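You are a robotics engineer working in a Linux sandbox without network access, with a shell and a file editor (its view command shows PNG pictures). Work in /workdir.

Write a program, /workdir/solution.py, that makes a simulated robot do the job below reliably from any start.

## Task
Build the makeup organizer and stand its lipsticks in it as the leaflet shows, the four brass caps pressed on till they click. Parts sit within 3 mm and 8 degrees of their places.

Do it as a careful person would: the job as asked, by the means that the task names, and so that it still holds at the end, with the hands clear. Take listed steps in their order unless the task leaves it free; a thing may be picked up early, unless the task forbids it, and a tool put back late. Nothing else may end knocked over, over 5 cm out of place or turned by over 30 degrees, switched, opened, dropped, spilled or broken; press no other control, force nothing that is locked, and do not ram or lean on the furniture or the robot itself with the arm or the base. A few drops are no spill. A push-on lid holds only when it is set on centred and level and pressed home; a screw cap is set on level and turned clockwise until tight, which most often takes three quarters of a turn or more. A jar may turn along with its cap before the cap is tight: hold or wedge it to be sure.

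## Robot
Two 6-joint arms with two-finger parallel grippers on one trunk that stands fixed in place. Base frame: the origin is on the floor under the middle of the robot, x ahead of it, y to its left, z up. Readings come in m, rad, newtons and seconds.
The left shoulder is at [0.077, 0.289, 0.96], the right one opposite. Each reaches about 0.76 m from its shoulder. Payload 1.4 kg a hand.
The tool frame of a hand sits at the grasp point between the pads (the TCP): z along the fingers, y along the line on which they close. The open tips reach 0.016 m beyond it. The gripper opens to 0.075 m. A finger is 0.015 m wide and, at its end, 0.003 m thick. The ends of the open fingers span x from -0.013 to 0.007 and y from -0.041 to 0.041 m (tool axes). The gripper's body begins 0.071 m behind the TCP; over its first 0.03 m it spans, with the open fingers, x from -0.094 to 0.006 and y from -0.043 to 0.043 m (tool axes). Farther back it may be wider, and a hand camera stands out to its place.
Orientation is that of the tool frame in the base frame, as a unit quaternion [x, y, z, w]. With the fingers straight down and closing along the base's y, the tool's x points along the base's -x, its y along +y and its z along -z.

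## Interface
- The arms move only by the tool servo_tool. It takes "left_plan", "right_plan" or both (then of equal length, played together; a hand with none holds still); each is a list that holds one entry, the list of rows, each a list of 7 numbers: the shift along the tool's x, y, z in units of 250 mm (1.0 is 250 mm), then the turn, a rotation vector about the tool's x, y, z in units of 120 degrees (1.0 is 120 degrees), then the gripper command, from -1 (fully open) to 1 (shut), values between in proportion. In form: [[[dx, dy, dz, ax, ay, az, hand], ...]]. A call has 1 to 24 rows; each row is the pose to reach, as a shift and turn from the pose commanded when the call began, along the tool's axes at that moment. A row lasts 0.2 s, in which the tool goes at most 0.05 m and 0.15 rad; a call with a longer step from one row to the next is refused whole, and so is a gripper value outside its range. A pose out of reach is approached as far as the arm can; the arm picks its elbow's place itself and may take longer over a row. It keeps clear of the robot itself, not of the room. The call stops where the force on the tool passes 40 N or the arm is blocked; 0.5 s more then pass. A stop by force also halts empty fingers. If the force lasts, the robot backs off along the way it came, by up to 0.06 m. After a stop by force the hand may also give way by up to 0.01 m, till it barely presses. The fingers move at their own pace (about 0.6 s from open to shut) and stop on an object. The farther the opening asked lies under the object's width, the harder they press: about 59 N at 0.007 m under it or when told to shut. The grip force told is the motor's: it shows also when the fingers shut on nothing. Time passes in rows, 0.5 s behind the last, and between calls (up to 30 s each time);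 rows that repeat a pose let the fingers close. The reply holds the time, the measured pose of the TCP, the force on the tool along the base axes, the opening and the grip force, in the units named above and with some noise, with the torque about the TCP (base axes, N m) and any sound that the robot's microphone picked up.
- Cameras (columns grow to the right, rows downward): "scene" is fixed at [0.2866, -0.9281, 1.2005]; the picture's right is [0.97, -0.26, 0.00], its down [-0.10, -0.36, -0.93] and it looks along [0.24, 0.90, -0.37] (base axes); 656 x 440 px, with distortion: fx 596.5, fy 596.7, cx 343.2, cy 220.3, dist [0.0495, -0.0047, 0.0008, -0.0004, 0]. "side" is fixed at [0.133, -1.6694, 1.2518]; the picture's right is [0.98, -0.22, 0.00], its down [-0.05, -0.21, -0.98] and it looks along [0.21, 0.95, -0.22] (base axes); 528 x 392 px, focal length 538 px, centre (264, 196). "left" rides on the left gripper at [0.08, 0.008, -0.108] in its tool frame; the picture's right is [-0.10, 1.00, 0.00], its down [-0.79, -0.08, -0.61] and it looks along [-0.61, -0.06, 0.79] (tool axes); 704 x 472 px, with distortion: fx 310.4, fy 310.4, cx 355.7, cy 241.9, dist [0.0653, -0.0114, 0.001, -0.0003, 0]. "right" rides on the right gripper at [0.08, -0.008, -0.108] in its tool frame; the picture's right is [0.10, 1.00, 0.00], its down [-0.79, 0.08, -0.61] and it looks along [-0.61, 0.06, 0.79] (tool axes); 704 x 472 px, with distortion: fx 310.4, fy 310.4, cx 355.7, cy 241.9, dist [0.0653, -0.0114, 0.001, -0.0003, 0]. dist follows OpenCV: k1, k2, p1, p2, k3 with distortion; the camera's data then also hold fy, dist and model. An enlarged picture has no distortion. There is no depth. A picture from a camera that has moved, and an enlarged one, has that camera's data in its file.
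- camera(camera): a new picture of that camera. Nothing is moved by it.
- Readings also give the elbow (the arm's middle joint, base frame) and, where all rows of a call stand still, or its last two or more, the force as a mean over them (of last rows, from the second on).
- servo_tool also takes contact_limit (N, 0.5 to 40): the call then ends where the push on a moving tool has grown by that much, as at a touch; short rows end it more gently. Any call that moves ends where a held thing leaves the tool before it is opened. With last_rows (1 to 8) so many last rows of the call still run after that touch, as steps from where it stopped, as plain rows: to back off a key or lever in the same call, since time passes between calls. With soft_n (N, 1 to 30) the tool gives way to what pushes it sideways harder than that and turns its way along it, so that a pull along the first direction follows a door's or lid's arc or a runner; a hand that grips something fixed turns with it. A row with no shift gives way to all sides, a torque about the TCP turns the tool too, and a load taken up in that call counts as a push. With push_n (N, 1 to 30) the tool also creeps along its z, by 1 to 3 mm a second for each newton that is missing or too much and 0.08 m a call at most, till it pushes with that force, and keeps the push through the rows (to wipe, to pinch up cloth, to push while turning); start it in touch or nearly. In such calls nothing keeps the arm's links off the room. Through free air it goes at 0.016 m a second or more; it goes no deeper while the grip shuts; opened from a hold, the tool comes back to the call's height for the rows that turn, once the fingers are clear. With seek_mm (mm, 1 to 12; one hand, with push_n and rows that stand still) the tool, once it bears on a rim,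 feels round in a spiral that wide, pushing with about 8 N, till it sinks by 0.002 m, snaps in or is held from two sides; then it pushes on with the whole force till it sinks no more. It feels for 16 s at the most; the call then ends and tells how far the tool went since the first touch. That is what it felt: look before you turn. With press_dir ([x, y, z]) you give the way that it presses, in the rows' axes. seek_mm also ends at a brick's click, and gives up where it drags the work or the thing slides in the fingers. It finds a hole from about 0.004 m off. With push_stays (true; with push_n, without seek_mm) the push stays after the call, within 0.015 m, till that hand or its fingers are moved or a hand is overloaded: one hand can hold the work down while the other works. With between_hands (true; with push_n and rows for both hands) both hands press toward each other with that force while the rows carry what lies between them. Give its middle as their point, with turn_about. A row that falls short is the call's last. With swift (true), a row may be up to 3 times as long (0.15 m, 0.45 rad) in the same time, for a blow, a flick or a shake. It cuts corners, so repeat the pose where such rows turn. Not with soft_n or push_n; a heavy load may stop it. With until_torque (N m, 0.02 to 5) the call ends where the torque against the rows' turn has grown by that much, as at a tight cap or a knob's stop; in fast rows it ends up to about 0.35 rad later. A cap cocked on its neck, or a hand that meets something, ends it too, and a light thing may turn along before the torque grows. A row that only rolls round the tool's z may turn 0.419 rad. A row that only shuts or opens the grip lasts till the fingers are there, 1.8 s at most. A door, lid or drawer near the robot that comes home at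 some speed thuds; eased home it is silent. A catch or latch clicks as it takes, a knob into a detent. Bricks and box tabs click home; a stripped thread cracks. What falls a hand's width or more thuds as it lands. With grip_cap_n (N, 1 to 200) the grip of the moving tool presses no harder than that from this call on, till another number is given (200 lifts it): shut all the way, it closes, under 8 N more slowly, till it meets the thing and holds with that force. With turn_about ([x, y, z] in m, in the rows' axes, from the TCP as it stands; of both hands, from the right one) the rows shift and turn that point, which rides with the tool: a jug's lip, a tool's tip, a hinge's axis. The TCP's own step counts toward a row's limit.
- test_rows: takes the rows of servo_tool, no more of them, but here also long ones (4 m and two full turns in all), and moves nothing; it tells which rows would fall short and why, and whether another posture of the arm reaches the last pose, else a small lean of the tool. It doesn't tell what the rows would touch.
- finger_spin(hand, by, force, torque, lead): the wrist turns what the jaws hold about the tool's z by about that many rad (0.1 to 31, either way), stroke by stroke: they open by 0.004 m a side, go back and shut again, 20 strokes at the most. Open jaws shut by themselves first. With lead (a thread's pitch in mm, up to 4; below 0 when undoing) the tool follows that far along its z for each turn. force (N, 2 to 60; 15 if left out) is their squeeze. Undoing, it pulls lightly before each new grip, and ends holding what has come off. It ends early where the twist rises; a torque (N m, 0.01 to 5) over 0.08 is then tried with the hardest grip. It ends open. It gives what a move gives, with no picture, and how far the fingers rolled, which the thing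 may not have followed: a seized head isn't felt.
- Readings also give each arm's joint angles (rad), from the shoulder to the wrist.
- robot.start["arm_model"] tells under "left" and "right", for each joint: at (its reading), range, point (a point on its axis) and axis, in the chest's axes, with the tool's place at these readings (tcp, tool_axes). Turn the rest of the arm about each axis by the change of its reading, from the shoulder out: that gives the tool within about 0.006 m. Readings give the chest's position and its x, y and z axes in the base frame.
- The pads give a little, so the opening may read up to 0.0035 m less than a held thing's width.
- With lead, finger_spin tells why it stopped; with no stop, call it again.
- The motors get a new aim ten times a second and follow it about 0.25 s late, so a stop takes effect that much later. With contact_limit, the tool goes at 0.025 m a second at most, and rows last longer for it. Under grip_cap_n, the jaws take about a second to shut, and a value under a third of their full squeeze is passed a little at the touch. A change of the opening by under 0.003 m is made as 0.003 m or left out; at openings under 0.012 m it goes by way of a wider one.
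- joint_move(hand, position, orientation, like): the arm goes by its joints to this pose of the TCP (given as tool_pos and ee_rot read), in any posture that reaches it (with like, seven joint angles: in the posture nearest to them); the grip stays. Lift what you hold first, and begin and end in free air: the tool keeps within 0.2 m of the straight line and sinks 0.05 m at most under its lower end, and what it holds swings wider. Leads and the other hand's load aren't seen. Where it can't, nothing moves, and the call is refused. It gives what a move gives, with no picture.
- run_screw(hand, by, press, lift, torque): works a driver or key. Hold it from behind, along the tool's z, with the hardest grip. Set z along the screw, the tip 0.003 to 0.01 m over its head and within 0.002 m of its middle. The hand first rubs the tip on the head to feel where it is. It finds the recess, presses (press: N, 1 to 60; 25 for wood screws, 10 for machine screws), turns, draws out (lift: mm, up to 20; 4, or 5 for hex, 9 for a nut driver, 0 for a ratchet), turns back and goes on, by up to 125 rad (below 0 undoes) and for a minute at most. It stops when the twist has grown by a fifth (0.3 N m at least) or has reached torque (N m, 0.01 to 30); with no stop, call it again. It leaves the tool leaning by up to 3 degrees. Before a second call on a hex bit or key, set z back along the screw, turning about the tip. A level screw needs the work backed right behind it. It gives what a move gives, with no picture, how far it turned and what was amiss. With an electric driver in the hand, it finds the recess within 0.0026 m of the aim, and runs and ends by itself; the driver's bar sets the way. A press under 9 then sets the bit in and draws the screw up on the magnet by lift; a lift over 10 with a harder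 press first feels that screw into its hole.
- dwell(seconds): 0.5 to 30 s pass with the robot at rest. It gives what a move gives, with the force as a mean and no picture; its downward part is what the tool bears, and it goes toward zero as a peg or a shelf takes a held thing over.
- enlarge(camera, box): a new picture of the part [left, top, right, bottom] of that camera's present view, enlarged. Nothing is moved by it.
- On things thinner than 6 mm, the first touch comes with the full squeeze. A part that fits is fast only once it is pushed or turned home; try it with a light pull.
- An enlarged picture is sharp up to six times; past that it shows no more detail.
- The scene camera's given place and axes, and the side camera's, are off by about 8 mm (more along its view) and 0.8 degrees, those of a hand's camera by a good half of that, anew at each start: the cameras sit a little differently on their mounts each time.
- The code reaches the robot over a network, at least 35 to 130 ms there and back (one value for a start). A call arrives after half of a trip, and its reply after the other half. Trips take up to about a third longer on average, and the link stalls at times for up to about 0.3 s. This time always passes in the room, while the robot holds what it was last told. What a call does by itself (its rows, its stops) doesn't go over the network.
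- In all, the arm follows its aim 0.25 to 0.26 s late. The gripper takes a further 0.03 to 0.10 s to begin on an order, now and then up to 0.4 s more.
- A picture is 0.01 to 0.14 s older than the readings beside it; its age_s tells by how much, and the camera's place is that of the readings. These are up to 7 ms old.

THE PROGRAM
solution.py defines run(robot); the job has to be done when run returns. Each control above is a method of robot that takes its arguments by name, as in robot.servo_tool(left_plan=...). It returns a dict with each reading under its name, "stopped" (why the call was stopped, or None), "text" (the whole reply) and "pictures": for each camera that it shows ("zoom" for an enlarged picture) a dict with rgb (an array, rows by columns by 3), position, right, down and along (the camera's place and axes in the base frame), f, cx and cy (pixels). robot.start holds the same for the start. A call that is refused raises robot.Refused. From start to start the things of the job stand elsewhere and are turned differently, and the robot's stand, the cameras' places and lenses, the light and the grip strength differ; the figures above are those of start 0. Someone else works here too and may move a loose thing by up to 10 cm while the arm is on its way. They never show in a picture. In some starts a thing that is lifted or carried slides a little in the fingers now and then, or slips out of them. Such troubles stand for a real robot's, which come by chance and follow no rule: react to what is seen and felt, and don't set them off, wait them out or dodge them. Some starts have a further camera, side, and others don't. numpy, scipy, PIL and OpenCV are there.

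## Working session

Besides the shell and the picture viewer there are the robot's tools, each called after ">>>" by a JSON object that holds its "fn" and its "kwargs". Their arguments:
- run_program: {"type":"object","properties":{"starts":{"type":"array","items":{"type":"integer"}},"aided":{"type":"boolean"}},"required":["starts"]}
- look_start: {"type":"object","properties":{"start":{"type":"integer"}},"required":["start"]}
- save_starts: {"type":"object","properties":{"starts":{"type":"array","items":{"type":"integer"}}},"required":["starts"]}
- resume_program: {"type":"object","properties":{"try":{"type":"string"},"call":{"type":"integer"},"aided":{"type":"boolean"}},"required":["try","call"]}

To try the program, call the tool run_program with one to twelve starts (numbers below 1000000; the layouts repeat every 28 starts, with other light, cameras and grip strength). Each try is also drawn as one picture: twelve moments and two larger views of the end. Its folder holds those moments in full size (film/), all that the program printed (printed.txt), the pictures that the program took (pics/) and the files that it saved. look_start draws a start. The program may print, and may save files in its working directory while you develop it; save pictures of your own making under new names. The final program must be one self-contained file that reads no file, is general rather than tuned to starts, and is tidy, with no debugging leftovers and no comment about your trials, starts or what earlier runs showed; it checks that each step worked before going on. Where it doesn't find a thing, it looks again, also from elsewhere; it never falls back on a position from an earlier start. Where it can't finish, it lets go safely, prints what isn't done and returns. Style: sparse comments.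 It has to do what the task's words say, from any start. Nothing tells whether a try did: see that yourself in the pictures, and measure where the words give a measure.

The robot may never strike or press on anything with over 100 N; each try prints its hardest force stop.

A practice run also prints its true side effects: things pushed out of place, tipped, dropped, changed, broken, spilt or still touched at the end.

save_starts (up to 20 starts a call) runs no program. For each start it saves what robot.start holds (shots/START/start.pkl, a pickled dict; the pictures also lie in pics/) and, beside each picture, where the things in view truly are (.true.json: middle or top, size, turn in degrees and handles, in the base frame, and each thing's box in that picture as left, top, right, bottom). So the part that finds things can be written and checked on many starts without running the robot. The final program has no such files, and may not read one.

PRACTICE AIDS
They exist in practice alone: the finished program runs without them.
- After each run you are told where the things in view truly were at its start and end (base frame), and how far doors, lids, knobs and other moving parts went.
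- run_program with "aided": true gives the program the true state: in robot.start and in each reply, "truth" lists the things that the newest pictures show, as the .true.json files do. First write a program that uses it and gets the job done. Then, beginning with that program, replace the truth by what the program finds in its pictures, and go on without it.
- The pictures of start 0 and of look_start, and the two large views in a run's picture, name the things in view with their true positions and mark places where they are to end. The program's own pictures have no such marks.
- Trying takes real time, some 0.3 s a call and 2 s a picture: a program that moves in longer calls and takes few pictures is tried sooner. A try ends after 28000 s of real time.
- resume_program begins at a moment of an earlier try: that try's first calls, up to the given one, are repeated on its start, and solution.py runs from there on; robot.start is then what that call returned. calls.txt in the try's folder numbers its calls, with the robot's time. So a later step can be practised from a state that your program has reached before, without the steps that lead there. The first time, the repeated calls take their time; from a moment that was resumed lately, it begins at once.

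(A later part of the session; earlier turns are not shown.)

```bash
cd /workdir; cat dev/src/f_plan.py
```

```text
# ---------------------------------------------------------------- grasps, routes and places to set things down

PAD = np.array([-1, 0, 8]) * MM
TILTS = (-40, -28, -15, 0, 10, 20, 28, 35, 42, 47, 51, 54, 57, 61, 65, 70, 75)
SKEWS = np.array([(a * side, lean) for a in range(0, 57, 8) for side in (1, -1) for lean in (0, 9.5, -9.5)][3:]) * DEG
SITES = np.reshape(np.meshgrid(np.arange(.4, .57, .02), np.arange(-.18, .25, .02), np.arange(0, 360, 10) * DEG), (3, -1)).T
HAULS = np.array([[spin(min(k / 3, 1) * angle * DEG) @ mm(0, max(k / 3 - 1, 0) * shift, 0)
                   for angle in range(-48, 49, 12) for shift in range(-150, 151, 25)] for k in range(7)])
RUNWAY = Shape('table', [(-100, 100, -205, -65, 0, 100)], pitch=50.)
WORKSPACE = np.vstack([RUNWAY.hull, BASE.hull * [1.2, 1.4, 1]])
BULGES = np.array([(-44, 0, -166), (80, 0, -115)]) * MM
ROOM = 15 * MM


def distances(moving, things, cap):
    """Least distance, up to cap, of each thing from the moving shapes at each of their poses."""
    centres, radii = np.array([apply(T, A.centre) for A, T in moving]), np.array([[A.radius] for A, _ in moving])
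    D = np.full((len(things), centres.shape[1]), cap)
    for row, (_, B, TB) in zip(D, things):
        back = inv(TB)
        for (A, TA), near in zip(moving, B.outside(apply(back, centres)) < radii + cap):
            near = np.flatnonzero(near)
            if len(near):
                T, margin = back @ TA[near], (A is PALM) * (-1.5 if B is TABLETOP else 3) * MM
                for Q, X in ((B, apply(T, A.cloud)), (A, apply(inv(T), B.cloud))):
                    rough = Q.outside(X)
                    i, j = np.nonzero(rough < cap)
                    np.minimum.at(row, near[i], np.maximum(Q.distance(X[i, j]), rough[i, j]) - margin)
    return D


class Grips:
    """Tool poses on a part: a row for each way to hold it, a column for each turn under which the part looks the same.

    A pinch gives x, y, the height of the fingertips, the bearing of the tool's tilt, the width and a cost.
    """

    def __init__(self, shape, turns, squeeze, weight, pinches):
        x, y, z, yaw, width, cost, tilt = np.transpose([(*pinch, tilt) for pinch in pinches for tilt in TILTS])
        z = z + 8 * (abs(np.cos(tilt * DEG)) + abs(np.sin(tilt * DEG)))
        T, width = tool_pose(np.c_[x, y, z] * MM, yaw, tilt) @ pose(-PAD), width * MM
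        free = distances(hand(T, width + 8 * MM), [(None, shape, I4)], 3 * MM)[0] > 1.5 * MM
        self.T, self.width = spin(np.arange(turns) * 2 * np.pi / turns) @ T[free, None], width[free]
        self.cost = (cost + ((tilt - 12) / 42) ** 2)[free]
        self.opening, self.release = np.minimum(self.width + 17 * MM, OPEN), np.maximum(self.width + 8 * MM, 12.5 * MM)
        self.squeeze, self.weight, self.rise = squeeze, weight, (shape.high[2] - z[free] * MM).clip(0, .02) + .03


def both_ways(x, y, z, yaw, width, cost):
    return [(x, y, z, yaw + half, width, cost) for half in (0, 180)]


GRIPS = {
    BASE: Grips(BASE, 1, 200, 0, [p for x in (0, -40, 40, -75, 75) for p in both_ways(x, 60.25, 19, 0, 6.5, abs(x) / 60)]),
    WALL: Grips(WALL, 2, 200, .35, [(0, y, 36, 90, 8, abs(y) / 80) for y in (0, -20, 20, -36)]),
    DECK: Grips(DECK, 1, 200, 2.3, [p for pinch in (
        (.55, -14, 12, 90, 6.9, 0), (-24, 15.45, 12, 0, 4.1, .2), (-24, -43.45, 12, 0, 4.1, .8), (-60, 15.45, 12, 0, 4.1, 2),
        (-84.55, -14, 12, 90, 6.9, 2.5), (0, 46, 10.5, 0, 16.2, 1), (55, 46, 10.5, 0, 16.2, 2.5), (-55, 46, 10.5, 0, 16.2, 2.5),
        (-70, 15.45, 14, 0, 4.1, 3))
        for p in both_ways(*pinch)]),
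    CAP: Grips(CAP, 24, 200, .1, [(0, 0, 3, 0, 14, 0), (-2, 0, 5.7, 0, 14, 3)]),
    DRAWER: Grips(DRAWER, 1, 200, .7, [p for s in (1, -1) for p in both_ways(43.6 * s, -26, 28, 90, 2.8, .2)
                                      + both_ways(24 * s, -45.1, 28, 0, 2.8, .2) + both_ways(43.6 * s, 8, 28, 90, 2.8, .3)]
                  + both_ways(0, 60.3, 28, 0, 2.8, .3)),
    LONG: Grips(LONG, 2, 200, .1, [(x, 0, 23, 0, 3, abs(x) / 80) for x in (0, -28, 28)]),
    SHORT: Grips(SHORT, 2, 200, .05, [(0, y, 24, 90, 3, 0) for y in (-15, 15)]),
    CUP: Grips(CUP, 24, 18, .6, [(0, 0, 53, 0, 50, 0), (-4, 0, 59, 0, 50, 3)]),
    MIRROR: Grips(MIRROR, 1, 200, 1.2, [p for x in (0, -25, 25, -48, 48) for p in both_ways(x, 0, 90, 0, 5, abs(x) / 60)]),
}
GRIPS.update({shape: Grips(shape, 24, 25, .25, [(0, 0, 58, 0, 20, 0), (-5, 0, 60, 0, 20, 4)]) for shape in LIPSTICKS})
KNOB_PUSH = Grips(DRAWER, 1, 30, 0, [(0, -78, 12, 90 + a, 0, abs(np.sin(a * DEG))) for a in range(0, 360, 30)])
KNOB_PUSH.T[:, 0, 1, 3] += distances(hand(KNOB_PUSH.T[:, 0], 0 * KNOB_PUSH.width), [(None, DRAWER, I4)], .02)[0]
KNOB_PUSH.release = KNOB_PUSH.width


class Seat:
    """Where a part is to end, and its play there. It goes in against the z of the axes: it may catch from the mouth on,
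    and is let go short of the end. The way lists its offsets as it comes. All in mm and degrees."""

    def __init__(self, parent, T, mouth=0, play=(30, 30, .2, .2, .2, 30), short=0, clear=0, axes=I4, way=None):
        self.parent, self.T, self.mouth, self.play, self.short, self.axes = parent, T, mouth * MM, play, short * MM, axes
        way = pose(np.array(way or [(0, 0, max(mouth, clear) + 16), (0, 0, short)]) * MM)
        self.way = np.concatenate([between(a, b, [0, .5]) for a, b in zip(way, way[1:])] + [way[-1:]])

    def pose(self):
        return (self.parent.pose() if self.parent else I4) @ self.T

    def poses(self):
        return pose(self.way[:, :3, 3] @ self.pose()[:3, :3].T) @ self.pose()


class Move:
    """A planned move. T is the tool in the part's frame as the fingers begin to close, G once they hold it."""

    def __init__(self, arm, body, row, T, G, opening, seat=None, in_way=()):
        self.arm, self.body, self.row, self.T, self.G, self.opening = arm, body, row, T, G, opening
        self.seat, self.in_way, self.grips, self.G_put = seat, in_way, GRIPS[body.shape], G
        self.origin, self.returns = None, 0

    def holding(self):
        width = self.grips.width[self.row]
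        return max(width - 4.5 * MM, .6 * MM) < self.arm.gap < width + 3 * MM

    def ground(self):
        """The patches of the table over which the hand and the part come low."""
        way = self.seat.poses()
        patches = [np.vstack([apply(T, shape.hull) for shape, T in hand(tool, OPEN)])
                   for tool in (self.body.pose() @ self.T, *way[[0, -1]] @ self.G_put)]
        patches = [P[P[:, 2] < TABLE + .11] for P in patches + [apply(way, self.body.shape.hull).reshape(-1, 3)]]
        return [P for P in patches if len(P)]


class Planner(Scene):
    def __init__(self, robot):
        super().__init__(robot)
        base, deck = self.base, self.deck
        self.steps = [self.walls, [deck], self.caps, self.drawers, [self.long], self.shorts, [self.cup, self.mirror], self.lipsticks]
        self.seats = dict(zip(sum(self.steps, []), [
            *(Seat(base, mm(x, 0, 8), 6, (.5, .5, 1.5, 1.5, 4, .5), clear=24) for x in GROOVES),
            Seat(base, mm(0, 0, 64), 16, (.5, .5, .4, .3, .3, .3)),
            *(Seat(base, mm(x, y, 72), 8, (.3, .3, .3, .5, .5, 30)) for x, y in RODS),
            *(Seat(base, mm(x, -5.4, 15.2), 122, (1, 10, .5, 1, .5, 1.5), 56, axes=turn(EX * 90 * DEG),
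                   way=[(0, -140, 14), (0, -128, 0), (0, -56, 0)]) for x in (50, -50)),
            Seat(deck, mm(-42, -14, 8), 22, (.3, .3, .3, 1, .3, .3)),
            *(Seat(deck, mm(-42 + x, -14, 8), 34, (.3, .3, .3, .5, 1, 5)) for x in (14.4, -14.4)),
            Seat(deck, mm(58, -12, 8), 9.6, (.5, .5, .3, .5, .5, 30)), Seat(deck, mm(0, 46, 8), 16, (.5, .3, .3, 1.5, .3, .3)),
            *(Seat(deck, mm(-42 + x, -28.4, 8), 34, (4, 4, .2, .3, .3, 30), way=[(0, -28, 56), (0, 0, 46), (0, 0, 0)])
              for x in (-28.9, 0, 28.9))]))
        self.reserved, self.future, self.jobs, self.workloads = [], [], [], np.full(len(SITES) + 1, np.nan)
        self.rack_home, self.failed, self.ignored = I4, [], []

    def obstacles(self, arm=None, skip=()):
        things = [(b, b.shape, b.pose()) for b in self.bodies if b.known and b not in (*skip, *self.ignored)]
        for other in self.arms if arm else ():
            if other is not arm:
                things += [(other, shape, T) for shape, T in other.solids(other.q, other.gap)]
        things += [(None, SHOULDER, pose(other.shoulder)) for other in self.arms]
        return things + self.future + [(None, PEDESTAL, I4), ('table', TABLETOP, I4)]

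    def movable(self, body):
        """Whether a thing in the way can be set aside."""
        return body in self.caps + self.lipsticks + self.drawers + [self.cup] and body.parent is None

    def effort(self, arm, T, exact=False):
        """Joint angles for the tool poses, and a cost that grows toward the arm's limits."""
        pieces = np.array_split(T.reshape(-1, 4, 4), T.size // 200000 + 1)
        q, room = (np.concatenate(x) for x in zip(*(arm.solve(piece, 2 * exact) for piece in pieces)))
        q, room = q.reshape(*T.shape[:-2], 6), room.reshape(T.shape[:-2])
        room = np.minimum(room, 6 * (PEDESTAL.outside(apply(T, BULGES)).min(-1) - .04))
        return q, np.where(room > 0, .1 / (abs(room) + .04), np.inf)

    def holds(self, body):
        """Tool poses on the body before and after closing, openings and costs, by grasp and variant.

        The plates in the mirror's rack face the robot, where a wrist can't line up with them. The fingers close askew
        on these, which turns the rack and leans the plate in its slot.
        """
        grips = GRIPS[body.shape]
        if body.parent is not self.racks[1]:
            return grips.T, grips.T, np.outer(grips.opening, np.ones(grips.T.shape[1])), grips.cost[:, None] / 2
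        G, (angle, lean) = np.repeat(grips.T, len(SKEWS), 1), np.tile(SKEWS, (grips.T.shape[1], 1)).T
        upright, pinch = inv(body.pose()) @ level(body.pose()), pose(apply(G, PAD) * EX)
        T = upright @ pinch @ spin(angle) @ inv(pinch) @ turn(np.outer(lean, EX)) @ G
        opening = grips.opening[:, None] + .03 * abs(np.tan(angle)) + 2 * abs(apply(T, PAD)[..., 1])
        cost = grips.cost[:, None] / 2 + abs(angle) + 2 * abs(lean)
        return T, G, np.minimum(opening, OPEN), np.where(opening < OPEN + 6 * MM, cost, np.inf)

    def conflicts(self, D, things, near):
        """Cost of each column of distances, and the things that are in the way."""
        hit = D < np.array([[1.2 * MM if t[0] in near else 12 * MM if t[0] in (self.leaflet, None) else 5 * MM] for t in things])
        price = np.array([[2.5 if self.movable(t[0]) else np.inf] for t in things])
        tight = np.array([[t[0] in self.lipsticks + self.walls] for t in things]) * (1 - D / (5 * MM)).clip(0) * 2
        return np.where(hit, price, .5 * (1 - D / ROOM) ** 3 + tight).sum(0), [[t[0] for t, h in zip(things, c) if h] for c in hit.T]

    def unseen(self, point, eyes, body):
        """From which of the eyes something other than the body hides the point."""
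        return hidden(point, eyes, [(b, b.shape, b.pose(), 0) for b in self.bodies if b.known and b is not body], np.zeros((0, 3)))

    def assess(self, arm, body, seat=None, grips=None):
        """For each grasp, the cost of taking the body where it is, or of bringing it to the seat, and what is in the way."""
        grips = grips or GRIPS[body.shape]
        if seat:
            way, T, gaps, cost = seat.poses(), grips.T, np.outer(grips.release, np.ones(grips.T.shape[1])), grips.cost[:, None] / 2
        else:
            way, (T, G, gaps, cost) = lifted(body.pose(), [.03, .015, 0]), self.holds(body)
        cost = cost + np.array([[self.failed.count((arm, body, row))] for row in range(len(T))])
        T = way[:, None, None] @ T
        q, effort = self.effort(arm, np.concatenate([T, [lifted(T[-1], grips.rise[:, None])]]), True)
        cost = cost + effort.max(0)
        things = self.obstacles(None, self.family(body))
        near = self.family(self.base) + self.family(body.parent or body) * (not seat) + ['table']
        order, found, in_way = np.argsort(cost.ravel())[:np.isfinite(cost).sum()], np.full_like(cost, np.inf), {}
        for first in range(0, min(len(order), 2400), 300):
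            i, j = np.unravel_index(order[first:first + 300], cost.shape)
            D = distances(arm.solids(q[:, i, j].reshape(-1, 6), np.tile(gaps[i, j], len(q))), things, ROOM)
            D = D.reshape(len(things), len(q), -1).min(1)
            if seat:
                mouth = apply(seat.pose() @ seat.axes, EZ * (seat.mouth + 3 * MM))
                cost[i, j] += 2.5 * self.unseen(mouth, (T[-1, i, j] @ arm.mount)[:, :3, 3] + mouth - way[-1, :3, 3], body)
                part = distances([(body.shape, way)], things, ROOM).min(1, keepdims=True)
                D = np.minimum(D, np.where([[t[0] in near] for t in things], ROOM, part))
            elif body.parent is self.racks[1]:
                swing, rack = level(T[-1, i, j] @ inv(G[i, j])) @ inv(level(way[-1])), self.family(body.parent)
                swept = distances([(b.shape, swing @ b.pose()) for b in rack if b.known], things, ROOM) + 3 * MM
                closed = distances(hand(inv(swing) @ T[-1, i, j], grips.width[i]), things, ROOM)
                D = np.minimum(D, np.where([[t[0] in rack] for t in things], closed, np.where([[t[0] == 'table'] for t in things], ROOM, swept)))
            extra, hits = self.conflicts(D, things, near)
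            found[i, j] = cost[i, j] + extra
            in_way.update(zip(zip(i, j), hits))
            if np.isfinite(found).sum() > 25:
                break
        return found, in_way

    def free_ground(self, body, patches=(), lanes=()):
        """Distance of each cell of the table from its edge and the patches, and from that and the movable things too."""
        taken = np.array([~self.table_mask()] * 2, np.uint8)
        outlines = [(self.movable(b), apply(b.pose(), b.shape.hull)) for b in self.bodies if b.known and b not in self.family(body)]
        for soft, P in outlines + [(False, P) for P in patches] + [(True, P) for P in lanes]:
            for layer in taken[int(soft):]:
                cv2.fillConvexPoly(layer, cv2.convexHull(cells(P)), 1)
        return [(cv2.distanceTransform(1 - layer, cv2.DIST_L2, 5) - 1) * CELL for layer in taken]

    def elbow_room(self, maps, shape, T):
        """The least value of each map under the shape at each pose."""
        ground = np.linspace(shape.low, shape.high, int(shape.radius / .012) + 2)
        least = np.full((len(maps), *T.shape[:-2]), np.inf)
        for x in ground[:, 0]:
            u = cells(apply(T, np.array([(x, y, shape.centre[2]) for y in ground[:, 1]])))
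            least = np.minimum(least, [chart[u[..., 1], u[..., 0]].min(-1) for chart in maps])
        return least

    def parks(self, body):
        """Poses at which the body could be set down, and their costs."""
        grips = GRIPS[body.shape]
        yaws = np.arange(0, 360, 30) * DEG if grips.T.shape[1] < 3 else [0]
< truncated lines 238-306 >
...> 1.5 * MM
                costs = np.zeros((2, len(free)))
                if body.known and grips is not KNOB_PUSH:
                    holds = [(b.pose(), *self.holds(b)) for b in step if b.shape is body.shape and b.known]
                    costs = [np.min([(self.effort(arm, P @ G)[1] + cost).min(1) for P, G, _, _, cost in holds], 0) for arm in self.arms]
                    costs = np.minimum(costs, np.inf if body.parent is self.racks[0] else 4 if body.parent else 2.5)
                for arm, cost in zip(self.arms, costs + grips.cost / 2):
                    i, j = np.nonzero(free & np.isfinite(cost)[:, None])
                    pick = thin(len(i), 60)
                    yield arm, T[:, i[pick], j[pick]], cost[i[pick]]
            built += [(None, b.shape, self.in_base(b)) for b in step if b.shape is not CAP]

    def workload(self, B):
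        """For each pose of the base, the cost of bringing the parts to their seats."""
        self.jobs = self.jobs or list(self.list_jobs())
        costs = np.array([(self.effort(arm, B[:, None, None] @ T)[1].max(1) * 2 + cost).min(1, initial=25) for arm, T, cost in self.jobs])
        return np.minimum(costs[::2], costs[1::2]).sum(0) + 50 * (.455 - B[:, 0, 3]).clip(0)

    def plan_site(self, bother):
        """A better place for the base and the move that drags it there by a wall, if there is one."""
        base, now = self.base, level(self.base.pose())
        shift = np.r_[[[0, 0, 0]], SITES - [*now[:2, 3], heading(now)]]
        shift[:, 2] = wrap(shift[:, 2])
        sites = np.flatnonzero(abs(shift[:, 2]) < 100 * DEG)
        shift = shift[sites] * np.linspace(0, 1, 7)[:, None, None]
        paths = pose(shift * [1, 1, 0]) @ now @ spin(shift[..., 2])
        room = self.elbow_room(self.free_ground(base)[:1], BASE, paths)[0]
        free = (room.min(0) >= min(room[0, 0], 3 * MM)) & (room[-1] > 4 * MM) | (sites == 0)
        paths, shift, sites = paths[:, free], shift[-1, free], sites[free]
        cost = (1 - np.minimum(room[-1, free] / .05, 1)) ** 2 * 2 + (sites > 0) * bother + abs(shift) @ [4, 4, 1]
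        swept = {}
        for body in self.bodies:
            if body.known and body not in self.family(base) + [self.deck]:
                P = apply(body.pose(), body.shape.hull if self.movable(body) else body.shape.cloud)
                in_runway = RUNWAY.outside(apply(inv(paths[-1]), P)).min(1) < (.04 if body is self.leaflet else 6 * MM)
                swept[body] = self.movable(body) & (BASE.outside(apply(inv(paths), P[thin(len(P), 40)])).min((0, 2)) < 8 * MM)
                cost += (in_runway | swept[body]) * (1.2 if self.movable(body) else 25)
        for body in [b for b in self.bodies if b.known and self.movable(b) and b.pose()[0, 3] > .55 and self.ease(b) > 15]:
            tools = self.good_holds(body, self.family(base) + self.family(self.racks[1]) + self.walls)
            if len(tools):
                cost += 100 * self.barred(tools, [(None, BASE, I4)], paths[-1]) + 15 * self.barred(tools, [(None, DECK, mm(0, 0, 64))], paths[-1])
        self.workloads[0] = np.nan
        new = np.isnan(self.workloads[sites]) & ((cost < cost.min() + 25) | (sites == 0))
        self.workloads[sites[new]] = self.workload(paths[-1, new])
        cost += np.nan_to_num(self.workloads[sites], nan=np.inf)
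        best, choice, order = cost[0], None, np.argsort(cost)[:150]
        for part in [b for b in self.family(base) if b.shape in (BASE, WALL) and b.known]:
            T, G, opening, _ = self.holds(part)
            for arm in self.arms:
                first, in_way = self.assess(arm, part)
                tools = (paths[2::2, order] @ inv(now) @ part.pose())[:, :, None, None] @ T
                totals = cost[order, None, None] + (self.effort(arm, tools)[1].max(0) + first) / 2
                for flat in np.argsort(totals.ravel())[:30]:
                    k, i, j = np.unravel_index(flat, totals.shape)
                    if totals[k, i, j] >= best:
                        break
                    path, things = paths[:, order[k]], self.obstacles(None, self.family(base))
                    q, effort = self.effort(arm, path @ inv(now) @ part.pose() @ T[i, j], True)
                    D = distances(arm.solids(q, opening[i, j]), things, ROOM).min(1, keepdims=True)
                    extra, hit = self.conflicts(D, things, ['table'])
                    if totals[k, i, j] + extra[0] / 2 < best and np.isfinite(effort).all():
                        best = totals[k, i, j] + extra[0] / 2
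                        choice = Move(arm, part, i, T[i, j], G[i, j], opening[i, j], Seat(None, path[-1] @ inv(now) @ part.pose()),
                                      [b for b in swept if swept[b][order[k]]] + in_way[i, j] + hit[0]), path
        log('site: stay %.1f best %.1f ideal %.1f' % (cost[0], best, cost[order[0]]), *([choice[0].arm.name, choice[0].body.name, choice[1][-1, :2, 3], round(heading(choice[1][-1]) / DEG), [b.name for b in choice[0].in_way]] if choice else []))
        return choice

    def ease(self, body):
        """The least cost of taking the body; for a plate, with a grasp that also brings it to its seat."""
        costs = [self.assess(arm, body)[0].min(1) for arm in self.arms]
        if body.shape in PLATES:
            costs = [cost + self.assess(arm, body, self.seats[body])[0].min(1) if cost.min() < np.inf else cost
                     for arm, cost in zip(self.arms, costs)]
        return np.min(costs)

    def good_holds(self, body, ignored):
        """The tool's poses in the best few grasps of a loose thing, were the ignored things not there."""
        self.ignored = ignored
        costs = np.array([self.assess(arm, body)[0] for arm in self.arms])
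        self.ignored = []
        _, i, j = np.unravel_index(np.argsort(costs.ravel())[:min((costs < 15).sum(), 4)], costs.shape)
        return body.pose() @ GRIPS[body.shape].T[i, j]

    def barred(self, tools, parts, places):
        """Whether the parts, standing at each of the places, are in the way of all the tool poses."""
        T = (inv(places)[:, None] @ tools).reshape(-1, 4, 4)
        return (distances(hand(T, .035), parts, 8 * MM).min(0).reshape(len(places), -1) < 6 * MM).all(1)

    def prospects(self, wanted, places):
        """A quick guess at the cost of taking the wanted thing, with the mirror's rack at each of the places."""
        rack = self.racks[1]
        family = [b for b in self.family(rack) if b.known]
        parts = [(b, b.shape, inv(rack.pose()) @ b.pose()) for b in family if b is not wanted]
        if wanted not in family:
            tools = self.good_holds(wanted, family)
            return np.where(self.barred(tools, parts, places) if len(tools) else np.ones(len(places)), np.inf, 2)
        T, G, opening, cost = self.holds(wanted)
        square = abs(heading(T @ inv(G))) < 4 * DEG
        T, opening, cost = inv(rack.pose()) @ wanted.pose() @ T[square], opening[square], cost[square]
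        free = distances(hand(T, opening), parts + [(None, TABLETOP, inv(rack.pose()))], 3 * MM).min(0) > 1.2 * MM
        tools = places[:, None] @ T[free]
        cost = cost[free] + np.min([self.effort(arm, tools)[1] for arm in self.arms], 0)
        best = np.arange(len(places))[:, None], np.argsort(cost)[:, :5]
        things = [t for t in self.obstacles(None, family)[:-1] if not self.movable(t[0])]
        clear = distances(hand(tools[best].reshape(-1, 4, 4), .02), things, 8 * MM).min(0) > 5 * MM
        return np.where(clear.reshape(len(places), -1), cost[best], np.inf).min(1, initial=np.inf)

    def plan_rack(self, wanted):
        """The move that drags the mirror's rack by the mirror to where the wanted thing is easier to take, if any.

        The rack is turned and then pushed square to the mirror, since that would slide along its slot.
        """
        rack, mirror, saved = self.racks[1], self.mirror, self.belief.save()
        family, (T, G, opening, _) = [b for b in self.family(rack) if b.known], self.holds(mirror)
        things, now, options = self.obstacles(None, family), rack.pose(), []
        ground = self.free_ground(rack, [apply(self.base.pose(), RUNWAY.hull)] * (self.drawers[0] not in self.done))[:1]
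        for arm in self.arms:
            first, in_way = self.assess(arm, mirror)
            for i, j in zip(*np.unravel_index(np.argsort(first.ravel())[:min(np.isfinite(first).sum(), 60)], first.shape)):
                held = level(mirror.pose() @ T[i, j] @ inv(G[i, j]))
                paths = held @ HAULS @ inv(level(mirror.pose())) @ now
                tools = held @ HAULS @ inv(held) @ mirror.pose() @ T[i, j]
                change = twist(inv(now) @ paths[-1])
                cost = (first[i, j] + self.effort(arm, tools[2::2])[1].max(0)) / 2 + abs(change) @ [8, 8, 0, 0, 0, .5]
                cost[self.elbow_room(ground, MIRROR_RACK, paths[-1])[0] < 0] += 3
                keys = np.rint(change / [.015, .015, 1, 1, 1, 8 * DEG]) @ [1, 1e2, 0, 0, 0, 1e4]
                options += [(cost[k], keys[k], arm, i, j, paths[:, k], tools[:, k], in_way[i, j]) for k in np.flatnonzero(cost < np.inf)]
        places = {option[1]: option[5][-1] for option in options}
        guesses = dict(zip(places, self.prospects(wanted, np.array(list(places.values()))))) if places else {}
        best, choice, needs = min(self.ease(wanted) - 1, 40), None, {}
        for cost, key, arm, i, j, path, tools, in_way in sorted(options, key=lambda option: option[0] + guesses[option[1]])[:1500]:
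            if cost + guesses[key] >= best or len(needs) > 8:
                break
            if cost + needs.get(key, 0) >= best:
                continue
            q, effort = self.effort(arm, tools, True)
            swept = distances([(b.shape, path @ inv(now) @ b.pose()) for b in family], things, ROOM).min(1, keepdims=True) + 2 * MM
            swept[-1] = ROOM
            D = np.minimum(swept, distances(arm.solids(q, 0 * q[:, 0]), things, ROOM).min(1, keepdims=True))
            extra, hit = self.conflicts(D, things, ['table'])
            cost += extra[0]
            if cost + guesses[key] < best and effort.max() < np.inf and wanted not in in_way + hit[0]:
                if key not in needs:
                    rack.put(None, path[-1], 0)
                    needs[key] = self.ease(wanted)
                    self.belief.restore(saved)
                if cost + needs[key] < best:
                    goal = Seat(None, path[-1] @ inv(now) @ mirror.pose())
                    best, choice = cost + needs[key], (Move(arm, mirror, i, T[i, j], G[i, j], opening[i, j], goal, in_way + hit[0]), path)
        log('rack for', wanted.name, 'now %.1f best %.1f tried %d of %d/%d' % (self.ease(wanted), best, len(needs), np.isfinite(list(guesses.values())).sum(), len(places)), *([choice[0].arm.name, twist(inv(now) @ choice[1][-1])[[0, 1, 5]] / [MM, MM, DEG], 'skew %.0f' % (heading(inv(now) @ choice[1][0]) / DEG), [b.name for b in choice[0].in_way]] if choice else []))
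        return choice

    def shut_in(self, site):
        """The loose things that can be taken now, but no longer once the organizer stands at the site."""
        def takeable(body):
            return min(self.assess(arm, body)[0].min() for arm in self.arms) < 12

        found, saved = [], self.belief.save()
        for body in [b for b in self.bodies if b.known and self.movable(b) and b.pose()[0, 3] > site[0, 3] - .1]:
            self.base.put(None, site, 0)
            parts = [self.deck] + [self.cup, self.mirror] * (body.shape in LIPSTICKS)
            self.future = [(self.base, b.shape, site @ self.in_base(b)) for b in parts]
            later = takeable(body)
            self.future = []
            self.belief.restore(saved)
            if not later and takeable(body):
                found.append(body)
        return found

    def viewpoints(self, body):
        """Arms and tool poses that show the body's place from different sides."""
        point, things = apply(body.pose(), body.shape.centre), self.obstacles()
        T = tool_pose(point, *np.reshape(np.meshgrid(np.arange(0, 360, 20), (8, 22, 36, 50, 62)), (2, -1)))
        T = np.concatenate([T @ mm(0, 0, -back) for back in (125, 175)])
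        eyes, costs = (T @ self.arms[0].mount)[:, :3, 3], []
        for arm in self.arms:
            q, effort = self.effort(arm, T, True)
            costs.append(np.where(distances(arm.solids(q, OPEN), things, .03).min(0) > .02, effort, np.inf))
        costs = np.array(costs) + 4 * self.unseen(point + EZ * body.shape.high[2] * .3, eyes, body)
        while np.isfinite(costs.min()):
            a, k = np.unravel_index(costs.argmin(), costs.shape)
            yield self.arms[a], T[k]
            costs[:, unit(eyes - point) @ unit(eyes[k] - point) > np.cos(25 * DEG)] = np.inf

    def route(self, arm, goal):
        """Joint angles by which the arm gets to the goal, keeping as clear as the two ends allow."""
        things, gap = self.obstacles(arm, self.family(arm.held) if arm.held else ()), max(arm.gap, arm.opening)
        ends = np.array([arm.q, goal])
        tools = arm.chain(ends)[6]

        def clearance(q):
            return distances(arm.solids(q, gap, arm.held), things, 25 * MM)

        def raised(T, height, lean=0.):
            out = unit((T[:3, 3] - arm.shoulder) * [1, 1, 0])
            T = pose(T[:3, 3] + EZ * height) @ turn(np.cross(out, EZ) * lean) @ pose(R=T[:3, :3])
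            return arm.solve(T, 1)[0].clip(LOW + [0, .05, .3, .05, .3, .05], HIGH - [0, .05, .45, .05, .3, .05])

        at_ends, top = clearance(ends), tools[:, 2, 3].max()
        options = [[]] + [[raised(T, top + h - T[2, 3]) for T in tools] for h in (.025, .05, .08, .12, .17)]
        options += [[raised(T, min(h, .05)) for T in tools[:1]] + [raised(T, top + h - T[2, 3], lean) for T in tools]
                    + [raised(T, min(h, .05)) for T in tools[1:]] for h in (.1, .16, .22, .28) for lean in (0, .35)]
        for _ in range(50):
            options.append([raised(pose(RANDOM.normal(size=3) * size) @ T, h, RANDOM.normal() * size * 6) for T, size, h in
                            zip(tools[[0, 0, 1, 1]], (.015, .06, .06, .015), (.04, .16, .16, .04))])
        best = -np.inf, None
        for via in options:
            via = np.array([arm.q, *via, goal])
            travel = np.r_[0, np.cumsum(np.linalg.norm(np.diff(via, axis=0) * [.5, .4, .4, .25, .25, .12], axis=1))]
            s = np.linspace(0, travel[-1], int(travel[-1] / .014) + 3)
            needed = np.minimum(np.minimum(at_ends[:, :1] + .08 * s, at_ends[:, 1:] + .08 * s[::-1]) - 1.5 * MM, 20 * MM)
            q = np.column_stack([np.interp(s, travel, x) for x in via.T])
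            best = max(best, ((clearance(q) - needed).min(), via[1:]), key=lambda option: option[0])
            if best[0] >= 0:
                break
        if best[0] < -6 * MM:
            raise Trouble(f'no free route for the {arm.name} arm')
        return best[1]
```

```bash
cd /workdir; cat dev/src/fz_fit.py; cat dev/hook.py
```

```text
# ---------------------------------------------------------------- fitting a part in

ALONG, ACROSS, YAW = np.eye(6)[[0, 1, 5]]
# Length, bearing from the leading corner to the other, and tilt of the plates that go in corner first.
LEAD_IN = {WALL: (.11, -90 * DEG, 3 * DEG), LONG: (.083, 0, 5 * DEG), MIRROR: (.14, 0, 3 * DEG)}


class Fitting:
    """A held part on its way into a seat. Its state is the shift and turn of a frame on it from that frame's place."""

    def __init__(self, arm, body, seat, attempt):
        self.arm, self.body, self.seat, self.attempt = arm, body, seat, attempt
        self.aim, self.push, self.span = np.array([0, 0, seat.mouth + 5 * MM, 0, 0, 0]), np.zeros(3), 0
        self.frame, self.lever = mm(0, 60, 23) @ seat.axes if seat.short else I4, body.shape.radius
        if body.shape in LEAD_IN:
            self.lever, bearing, tilt = LEAD_IN[body.shape]
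            self.aim[[0, 4]] = 5 * MM, -tilt
            frames = spin(bearing + np.pi * np.arange(2 - (body.shape is WALL))) @ pose(-EX * self.lever / 2)
            self.frame = frames[arm.solve(self.tool(self.aim, frames))[1].argmax()]
        self.foot = apply(body.local, self.frame[:3, 3])

    def state(self):
        return twist(inv(self.seat.pose() @ self.frame) @ self.body.pose() @ self.frame)

    def height(self, axis):
        state = self.state()
        return state[axis] + max(-state[4] * self.span, 0)

    def tool(self, state, frame=None):
        frame = self.frame if frame is None else frame
        return self.seat.pose() @ frame @ pose(state[:3]) @ turn(state[3:]) @ inv(self.body.local @ frame)

    def drive(self, state, rest=2):
        axes = (self.seat.pose() @ self.frame)[:3, :3]
        self.arm.play([self.arm.solve(self.tool(state))[0]], axes @ self.push, self.foot, rest, free=False)
        log('     drive', state / np.repeat([MM, DEG], 3), self.state() / np.repeat([MM, DEG], 3))

    def rub(self, axis, point, swept):
        """Slides the caught part toward a state under a light push; True if it gets past the catch."""
        now, top, scale = self.state(), self.height(axis), np.array([1, 1, 1, 1, 1, self.lever])
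        target = np.where(swept, now, self.aim)
        target[axis] = now[axis] - 5 * MM
        ahead = miss = (point - now) * swept * scale
        for k in range(7):
            target += unit(miss) / scale * (1.5 + .3 * k) * MM
            self.drive(target, 1)
            if self.height(axis) < top - 1.5 * MM:
                self.aim = np.where(swept, self.state(), self.aim)
                return True
            miss = (point - self.state()) * swept * scale
            if miss @ unit(ahead) < .3 * MM:
                break
        return False

    def waypoints(self, sweeps):
        for sweep in sweeps:
            yield self.aim
            sweep = sweep / [1, 1, 1, 1, 1, self.lever] * (2.5 + .8 * self.attempt) * MM
            yield from self.aim + np.outer((1, -1) if (self.aim - self.state()) @ sweep > 0 else (-1, 1), sweep)

    def advance(self, axis, enough, end, *sweeps):
        """Lowers one coordinate toward the end till it is low enough. Where the part catches, it is swept about."""
        points, caught = iter(()), np.inf
        while self.height(axis) > enough:
            before, target = self.height(axis), self.aim.copy()
            target[axis] = max(self.state()[axis] - 8 * MM, end)
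            wanted = self.state()[axis] - target[axis]
            self.drive(target)
            if self.height(axis) < max(before - max(wanted / 3, MM), enough):
                continue
            if self.height(axis) < caught - 4 * MM:
                points, caught = self.waypoints(sweeps), self.height(axis)
            if not any(self.rub(axis, point, np.any(sweeps, 0)) for point in points):
                log('   caught', axis, self.state() / np.repeat([MM, DEG], 3))
                return False
        self.aim[axis] = self.state()[axis] - MM
        log('   passed', axis, self.state() / np.repeat([MM, DEG], 3))
        return True

    def lead_in(self):
        """One corner goes in and along to the slot's end; then the other is swung over the slot."""
        mouth = self.seat.mouth
        if not self.advance(2, mouth - 2.8 * MM, mouth - 6 * MM, ACROSS):
            return False
        if self.body.shape is not LONG:
            self.aim[1] = self.state()[1]
        self.aim[2] = max(self.state()[2], mouth - 5 * MM) - MM
        self.push = -EX * .8
        self.advance(0, 1.2 * MM, -2 * MM, *[ACROSS] * (self.body.shape is LONG))
        self.aim[[0, 1, 4]] = -MM, self.state()[1], -min(mouth / 2.4, 4 * MM) / self.lever
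        self.span = self.lever
        self.advance(2, mouth - min(mouth / 3, 3.5 * MM), mouth - 10 * MM, YAW)
        self.aim[[0, 4]], self.push = (self.state()[0] + .3 * MM, 0), np.zeros(3)
        return True

    def run(self):
        """True if the part went in."""
        seat, shape = self.seat, self.body.shape
        sweeps = [ALONG, ACROSS] if shape in (SHORT, DRAWER) or self.attempt % 2 == 0 else [(ALONG + s * ACROSS) * .7 for s in (1, -1)]
        if shape in LEAD_IN and not self.lead_in() or shape is SHORT and not self.advance(2, 19.5 * MM, 0, ACROSS, ALONG):
            return False
        sweeps = [YAW] if shape in LEAD_IN else [] if shape in LIPSTICKS or not seat.mouth else sweeps + [YAW] * (shape is DECK)
        enough = seat.short + min((seat.mouth - seat.short) * .55, 12 * MM)
        if seat.mouth and not self.advance(2, enough, seat.short - 3 * MM, *sweeps):
            return False
        if shape in LIPSTICKS and seat.parent:
            self.advance(2, 6 * MM, 3 * MM)
            self.aim[2] = 2 * MM
            self.arm.settle(self.tool(self.aim), self.foot, .8 * MM, 4)
        elif shape is not CAP or not seat.parent:
            self.advance(2, seat.short + .6 * MM, seat.short - 3 * MM)
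        return True
# ---- development harness (not part of the final program)
import os as _os, pickle as _pickle, time as _time, zlib as _zlib
np.set_printoptions(precision=2, suppress=True, linewidth=220)
class Recorder:
    def __init__(s, robot):
        s.robot, s.start, s.Refused, s.n = robot, robot.start, robot.Refused, 0
        s.file = open('tape.pkl', 'wb'); s.keep('start', {}, robot.start)
    def keep(s, name, kw, r):
        if isinstance(r, dict):
            r = dict(r); r['pictures'] = {c: {**p, 'rgb': cv2.imencode('.png', p['rgb'], [cv2.IMWRITE_PNG_COMPRESSION, 1])[1]} for c, p in r['pictures'].items()}
        _pickle.dump((name, kw, r), s.file); s.file.flush()
    def __getattr__(s, name):
        def call(**kw):
            try: r = getattr(s.robot, name)(**kw)
            except s.Refused as e: s.keep(name, kw, str(e)); log('REFUSED', name, e); raise
            s.n += 1; s.keep(name, kw, r)
            if 'truth' in r: s.truth = r['truth']
            if r.get('stopped') or r.get('heard') not in (None,'','snap'): log('EVENT',s.n,r.get('time_s'),r.get('stopped'),'|',r.get('heard'))
            return r
        return call
_log = []
def log(*a):
    if not _log: _log.append(open('log.txt', 'w'))
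    print(*a, file=_log[0], flush=True)
class _Pk(_pickle.Pickler):
    def persistent_id(s, o):
        if isinstance(o, Recorder): return 'robot'
        if isinstance(o, type) and globals().get(o.__name__) is o: return ('g', o.__name__)
        if isinstance(o, Shape): return ('l', LIPSTICKS.index(o)) if o in LIPSTICKS else ('g', [k for k, v in globals().items() if v is o][0])
        if isinstance(o, View): return ('v', o.f, tuple(o.c), o.w, o.h)
def checkpoint(S, tag=''):
    name = f'ck{S.robot.n + 1}.pkl'; _Pk(open(name, 'wb')).dump(S); log('CHECKPOINT', S.robot.n, tag, 'cpu %.0f' % _time.process_time(), 'rss', __import__('resource').getrusage(0).ru_maxrss//1024)
def restore(path, robot):
    class U(_pickle.Unpickler):
        def persistent_load(s, p):
            if p == 'robot': return robot
            if p[0] == 'v':
                v = View.__new__(View); v.f, v.c, v.w, v.h = p[1], np.array(p[2]), p[3], p[4]; return v
            return globals()[p[1]] if p[0] == 'g' else LIPSTICKS[p[1]]
    return U(open(path, 'rb')).load()
_look = Scene.look; _shots = [0]
def _look2(S, camera, points=None):
    view, seen = _look(S, camera, points); _shots[0] += 1
    if isinstance(S.robot, Recorder):
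        im = view.image.astype(np.uint8)[..., ::-1].copy(); known = [b for b in S.bodies if b.known]
        f = Fit(view, [b for b in known if b in seen or b.parent is not None or b.shape.radius > .1], S.blockers)
        if f.bodies: f.sample()
        if f.count:
            f.linearise(); o, w = view.match(f.u, f.normal, f.rim, f.colours, 1.2 * max(1, view.f * MM / np.median(f.depth) / 5))
            for u, k in zip(f.u, w): cv2.circle(im, tuple(np.rint(u * 8).astype(int)), 6, (0, 255, 0) if k > .4 else (0, 0, 255), -1, cv2.LINE_AA, 3)
        cv2.imwrite('o%03d.jpg' % S.robot.n, im); log('  picture', S.robot.n)
    return view, seen
Scene.look = _look2
_digest = Scene.digest
def _digest2(S, view):
    if type(S.robot) is not Recorder: return _digest(S, view)
    import io; buf = io.BytesIO(); g, S.glimpses = S.glimpses, []; _Pk(buf).dump(S); S.glimpses = g
    at = _log[0].tell() if _log else 0; seen = _digest(S, view)
    text = open('log.txt').read()[at:] if _log else ''
    if any(w in text for w in ('refit', 'missed', 'faint')) or any(a.held and a.held not in seen for a in S.arms) or S.move and S.move.body not in seen:
        open('snap%d.pkl' % S.robot.n, 'wb').write(buf.getvalue())
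    return seen
Scene.digest = _digest2
def load(path,robot):
    S=restore('/workdir/runs/'+path,robot); robot.n=int(path.split('ck')[1][:-4])-1
    class R: start=tape0(path.split('/')[0])
    F=Builder(R)
    for k,v in F.__dict__.items(): S.__dict__.setdefault(k,v)
    for a,b in zip(S.arms,F.arms):
        for k,v in b.__dict__.items(): a.__dict__.setdefault(k,v)
    return S,F
def tape0(run):
    r=_pickle.load(open('/workdir/shots/0/start.pkl','rb')); return r
def reseat(S,F):
    m=dict(zip(F.bodies,S.bodies)); new=list(F.seats.values())
    for s in new: s.parent=m[s.parent]
    S.seats={b:min(new,key=lambda n:abs(n.T-s.T).max()) for b,s in S.seats.items()}
    S.steps=[[m[b] for b in st] for st in F.steps]; S.drags=S.drags if isinstance(S.drags,Counter) else Counter({S.base:S.drags}); S.jobs=[]; S.workloads[:]=np.nan
def which(robot,paths):
    q=np.r_[robot.start['left_tool_pos'],robot.start['right_tool_pos']]
    def far(p):
        S=restore('/workdir/runs/'+p,robot); return abs(np.concatenate([a.chain(a.reading,a.nominal)[6][:3,3] for a in S.arms])-q).max()
    S,F=load(min(paths,key=far),robot); reseat(S,F); return S
def perturb(size):
    init=Fitting.__init__
    def new(s,arm,body,seat,attempt):
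        init(s,arm,body,seat,attempt)
        if seat.parent and body.shape not in LIPSTICKS:
            d=RANDOM.choice([-1,1],3)*RANDOM.uniform(.5,1,3)*size*MM*[1,1,.7/s.lever]; s.aim[[0,1,5]]+=d; log('   perturbed',d/[MM,MM,DEG])
    Fitting.__init__=new
def loop(S,limit=5,minutes=200,until=lambda S:False):
    n=idle=0; t0=_time.time(); skipped=[]
    while (S.todo() or S.move) and not until(S) and _time.time()-t0<minutes*60 and not _os.path.exists('/workdir/STOP'):
        before=len(S.done)
        try: S.next_move(); checkpoint(S)
        except Trouble as t: log('TROUBLE',t); print('TROUBLE',t); n+=1
        idle+=1
        if len(S.done)>before: n=idle=0
        if (n>=limit or idle>22) and not any(a.held for a in S.arms) or n>limit+3:
            todo=S.todo(); log('SKIP',[b.name for b in todo]); print('SKIP',[b.name for b in todo]); n=idle=0; S.move=None; S.reserved=[]
            if not todo or todo[0] in S.walls+[S.deck] or any(a.held for a in S.arms): break
            skipped+=todo; S.done|=set(todo)
    try: S.retire(*S.arms)
    except Trouble as t: log('TROUBLE',t)
    for b,s in S.seats.items(): log('END',b.name,b in S.done and b not in skipped,S.offset(b,s)/np.repeat([MM,DEG],3) if b.parent is s.parent else '')
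    print('not done:',[b.name for b in S.seats if b not in S.done or b in skipped])
```

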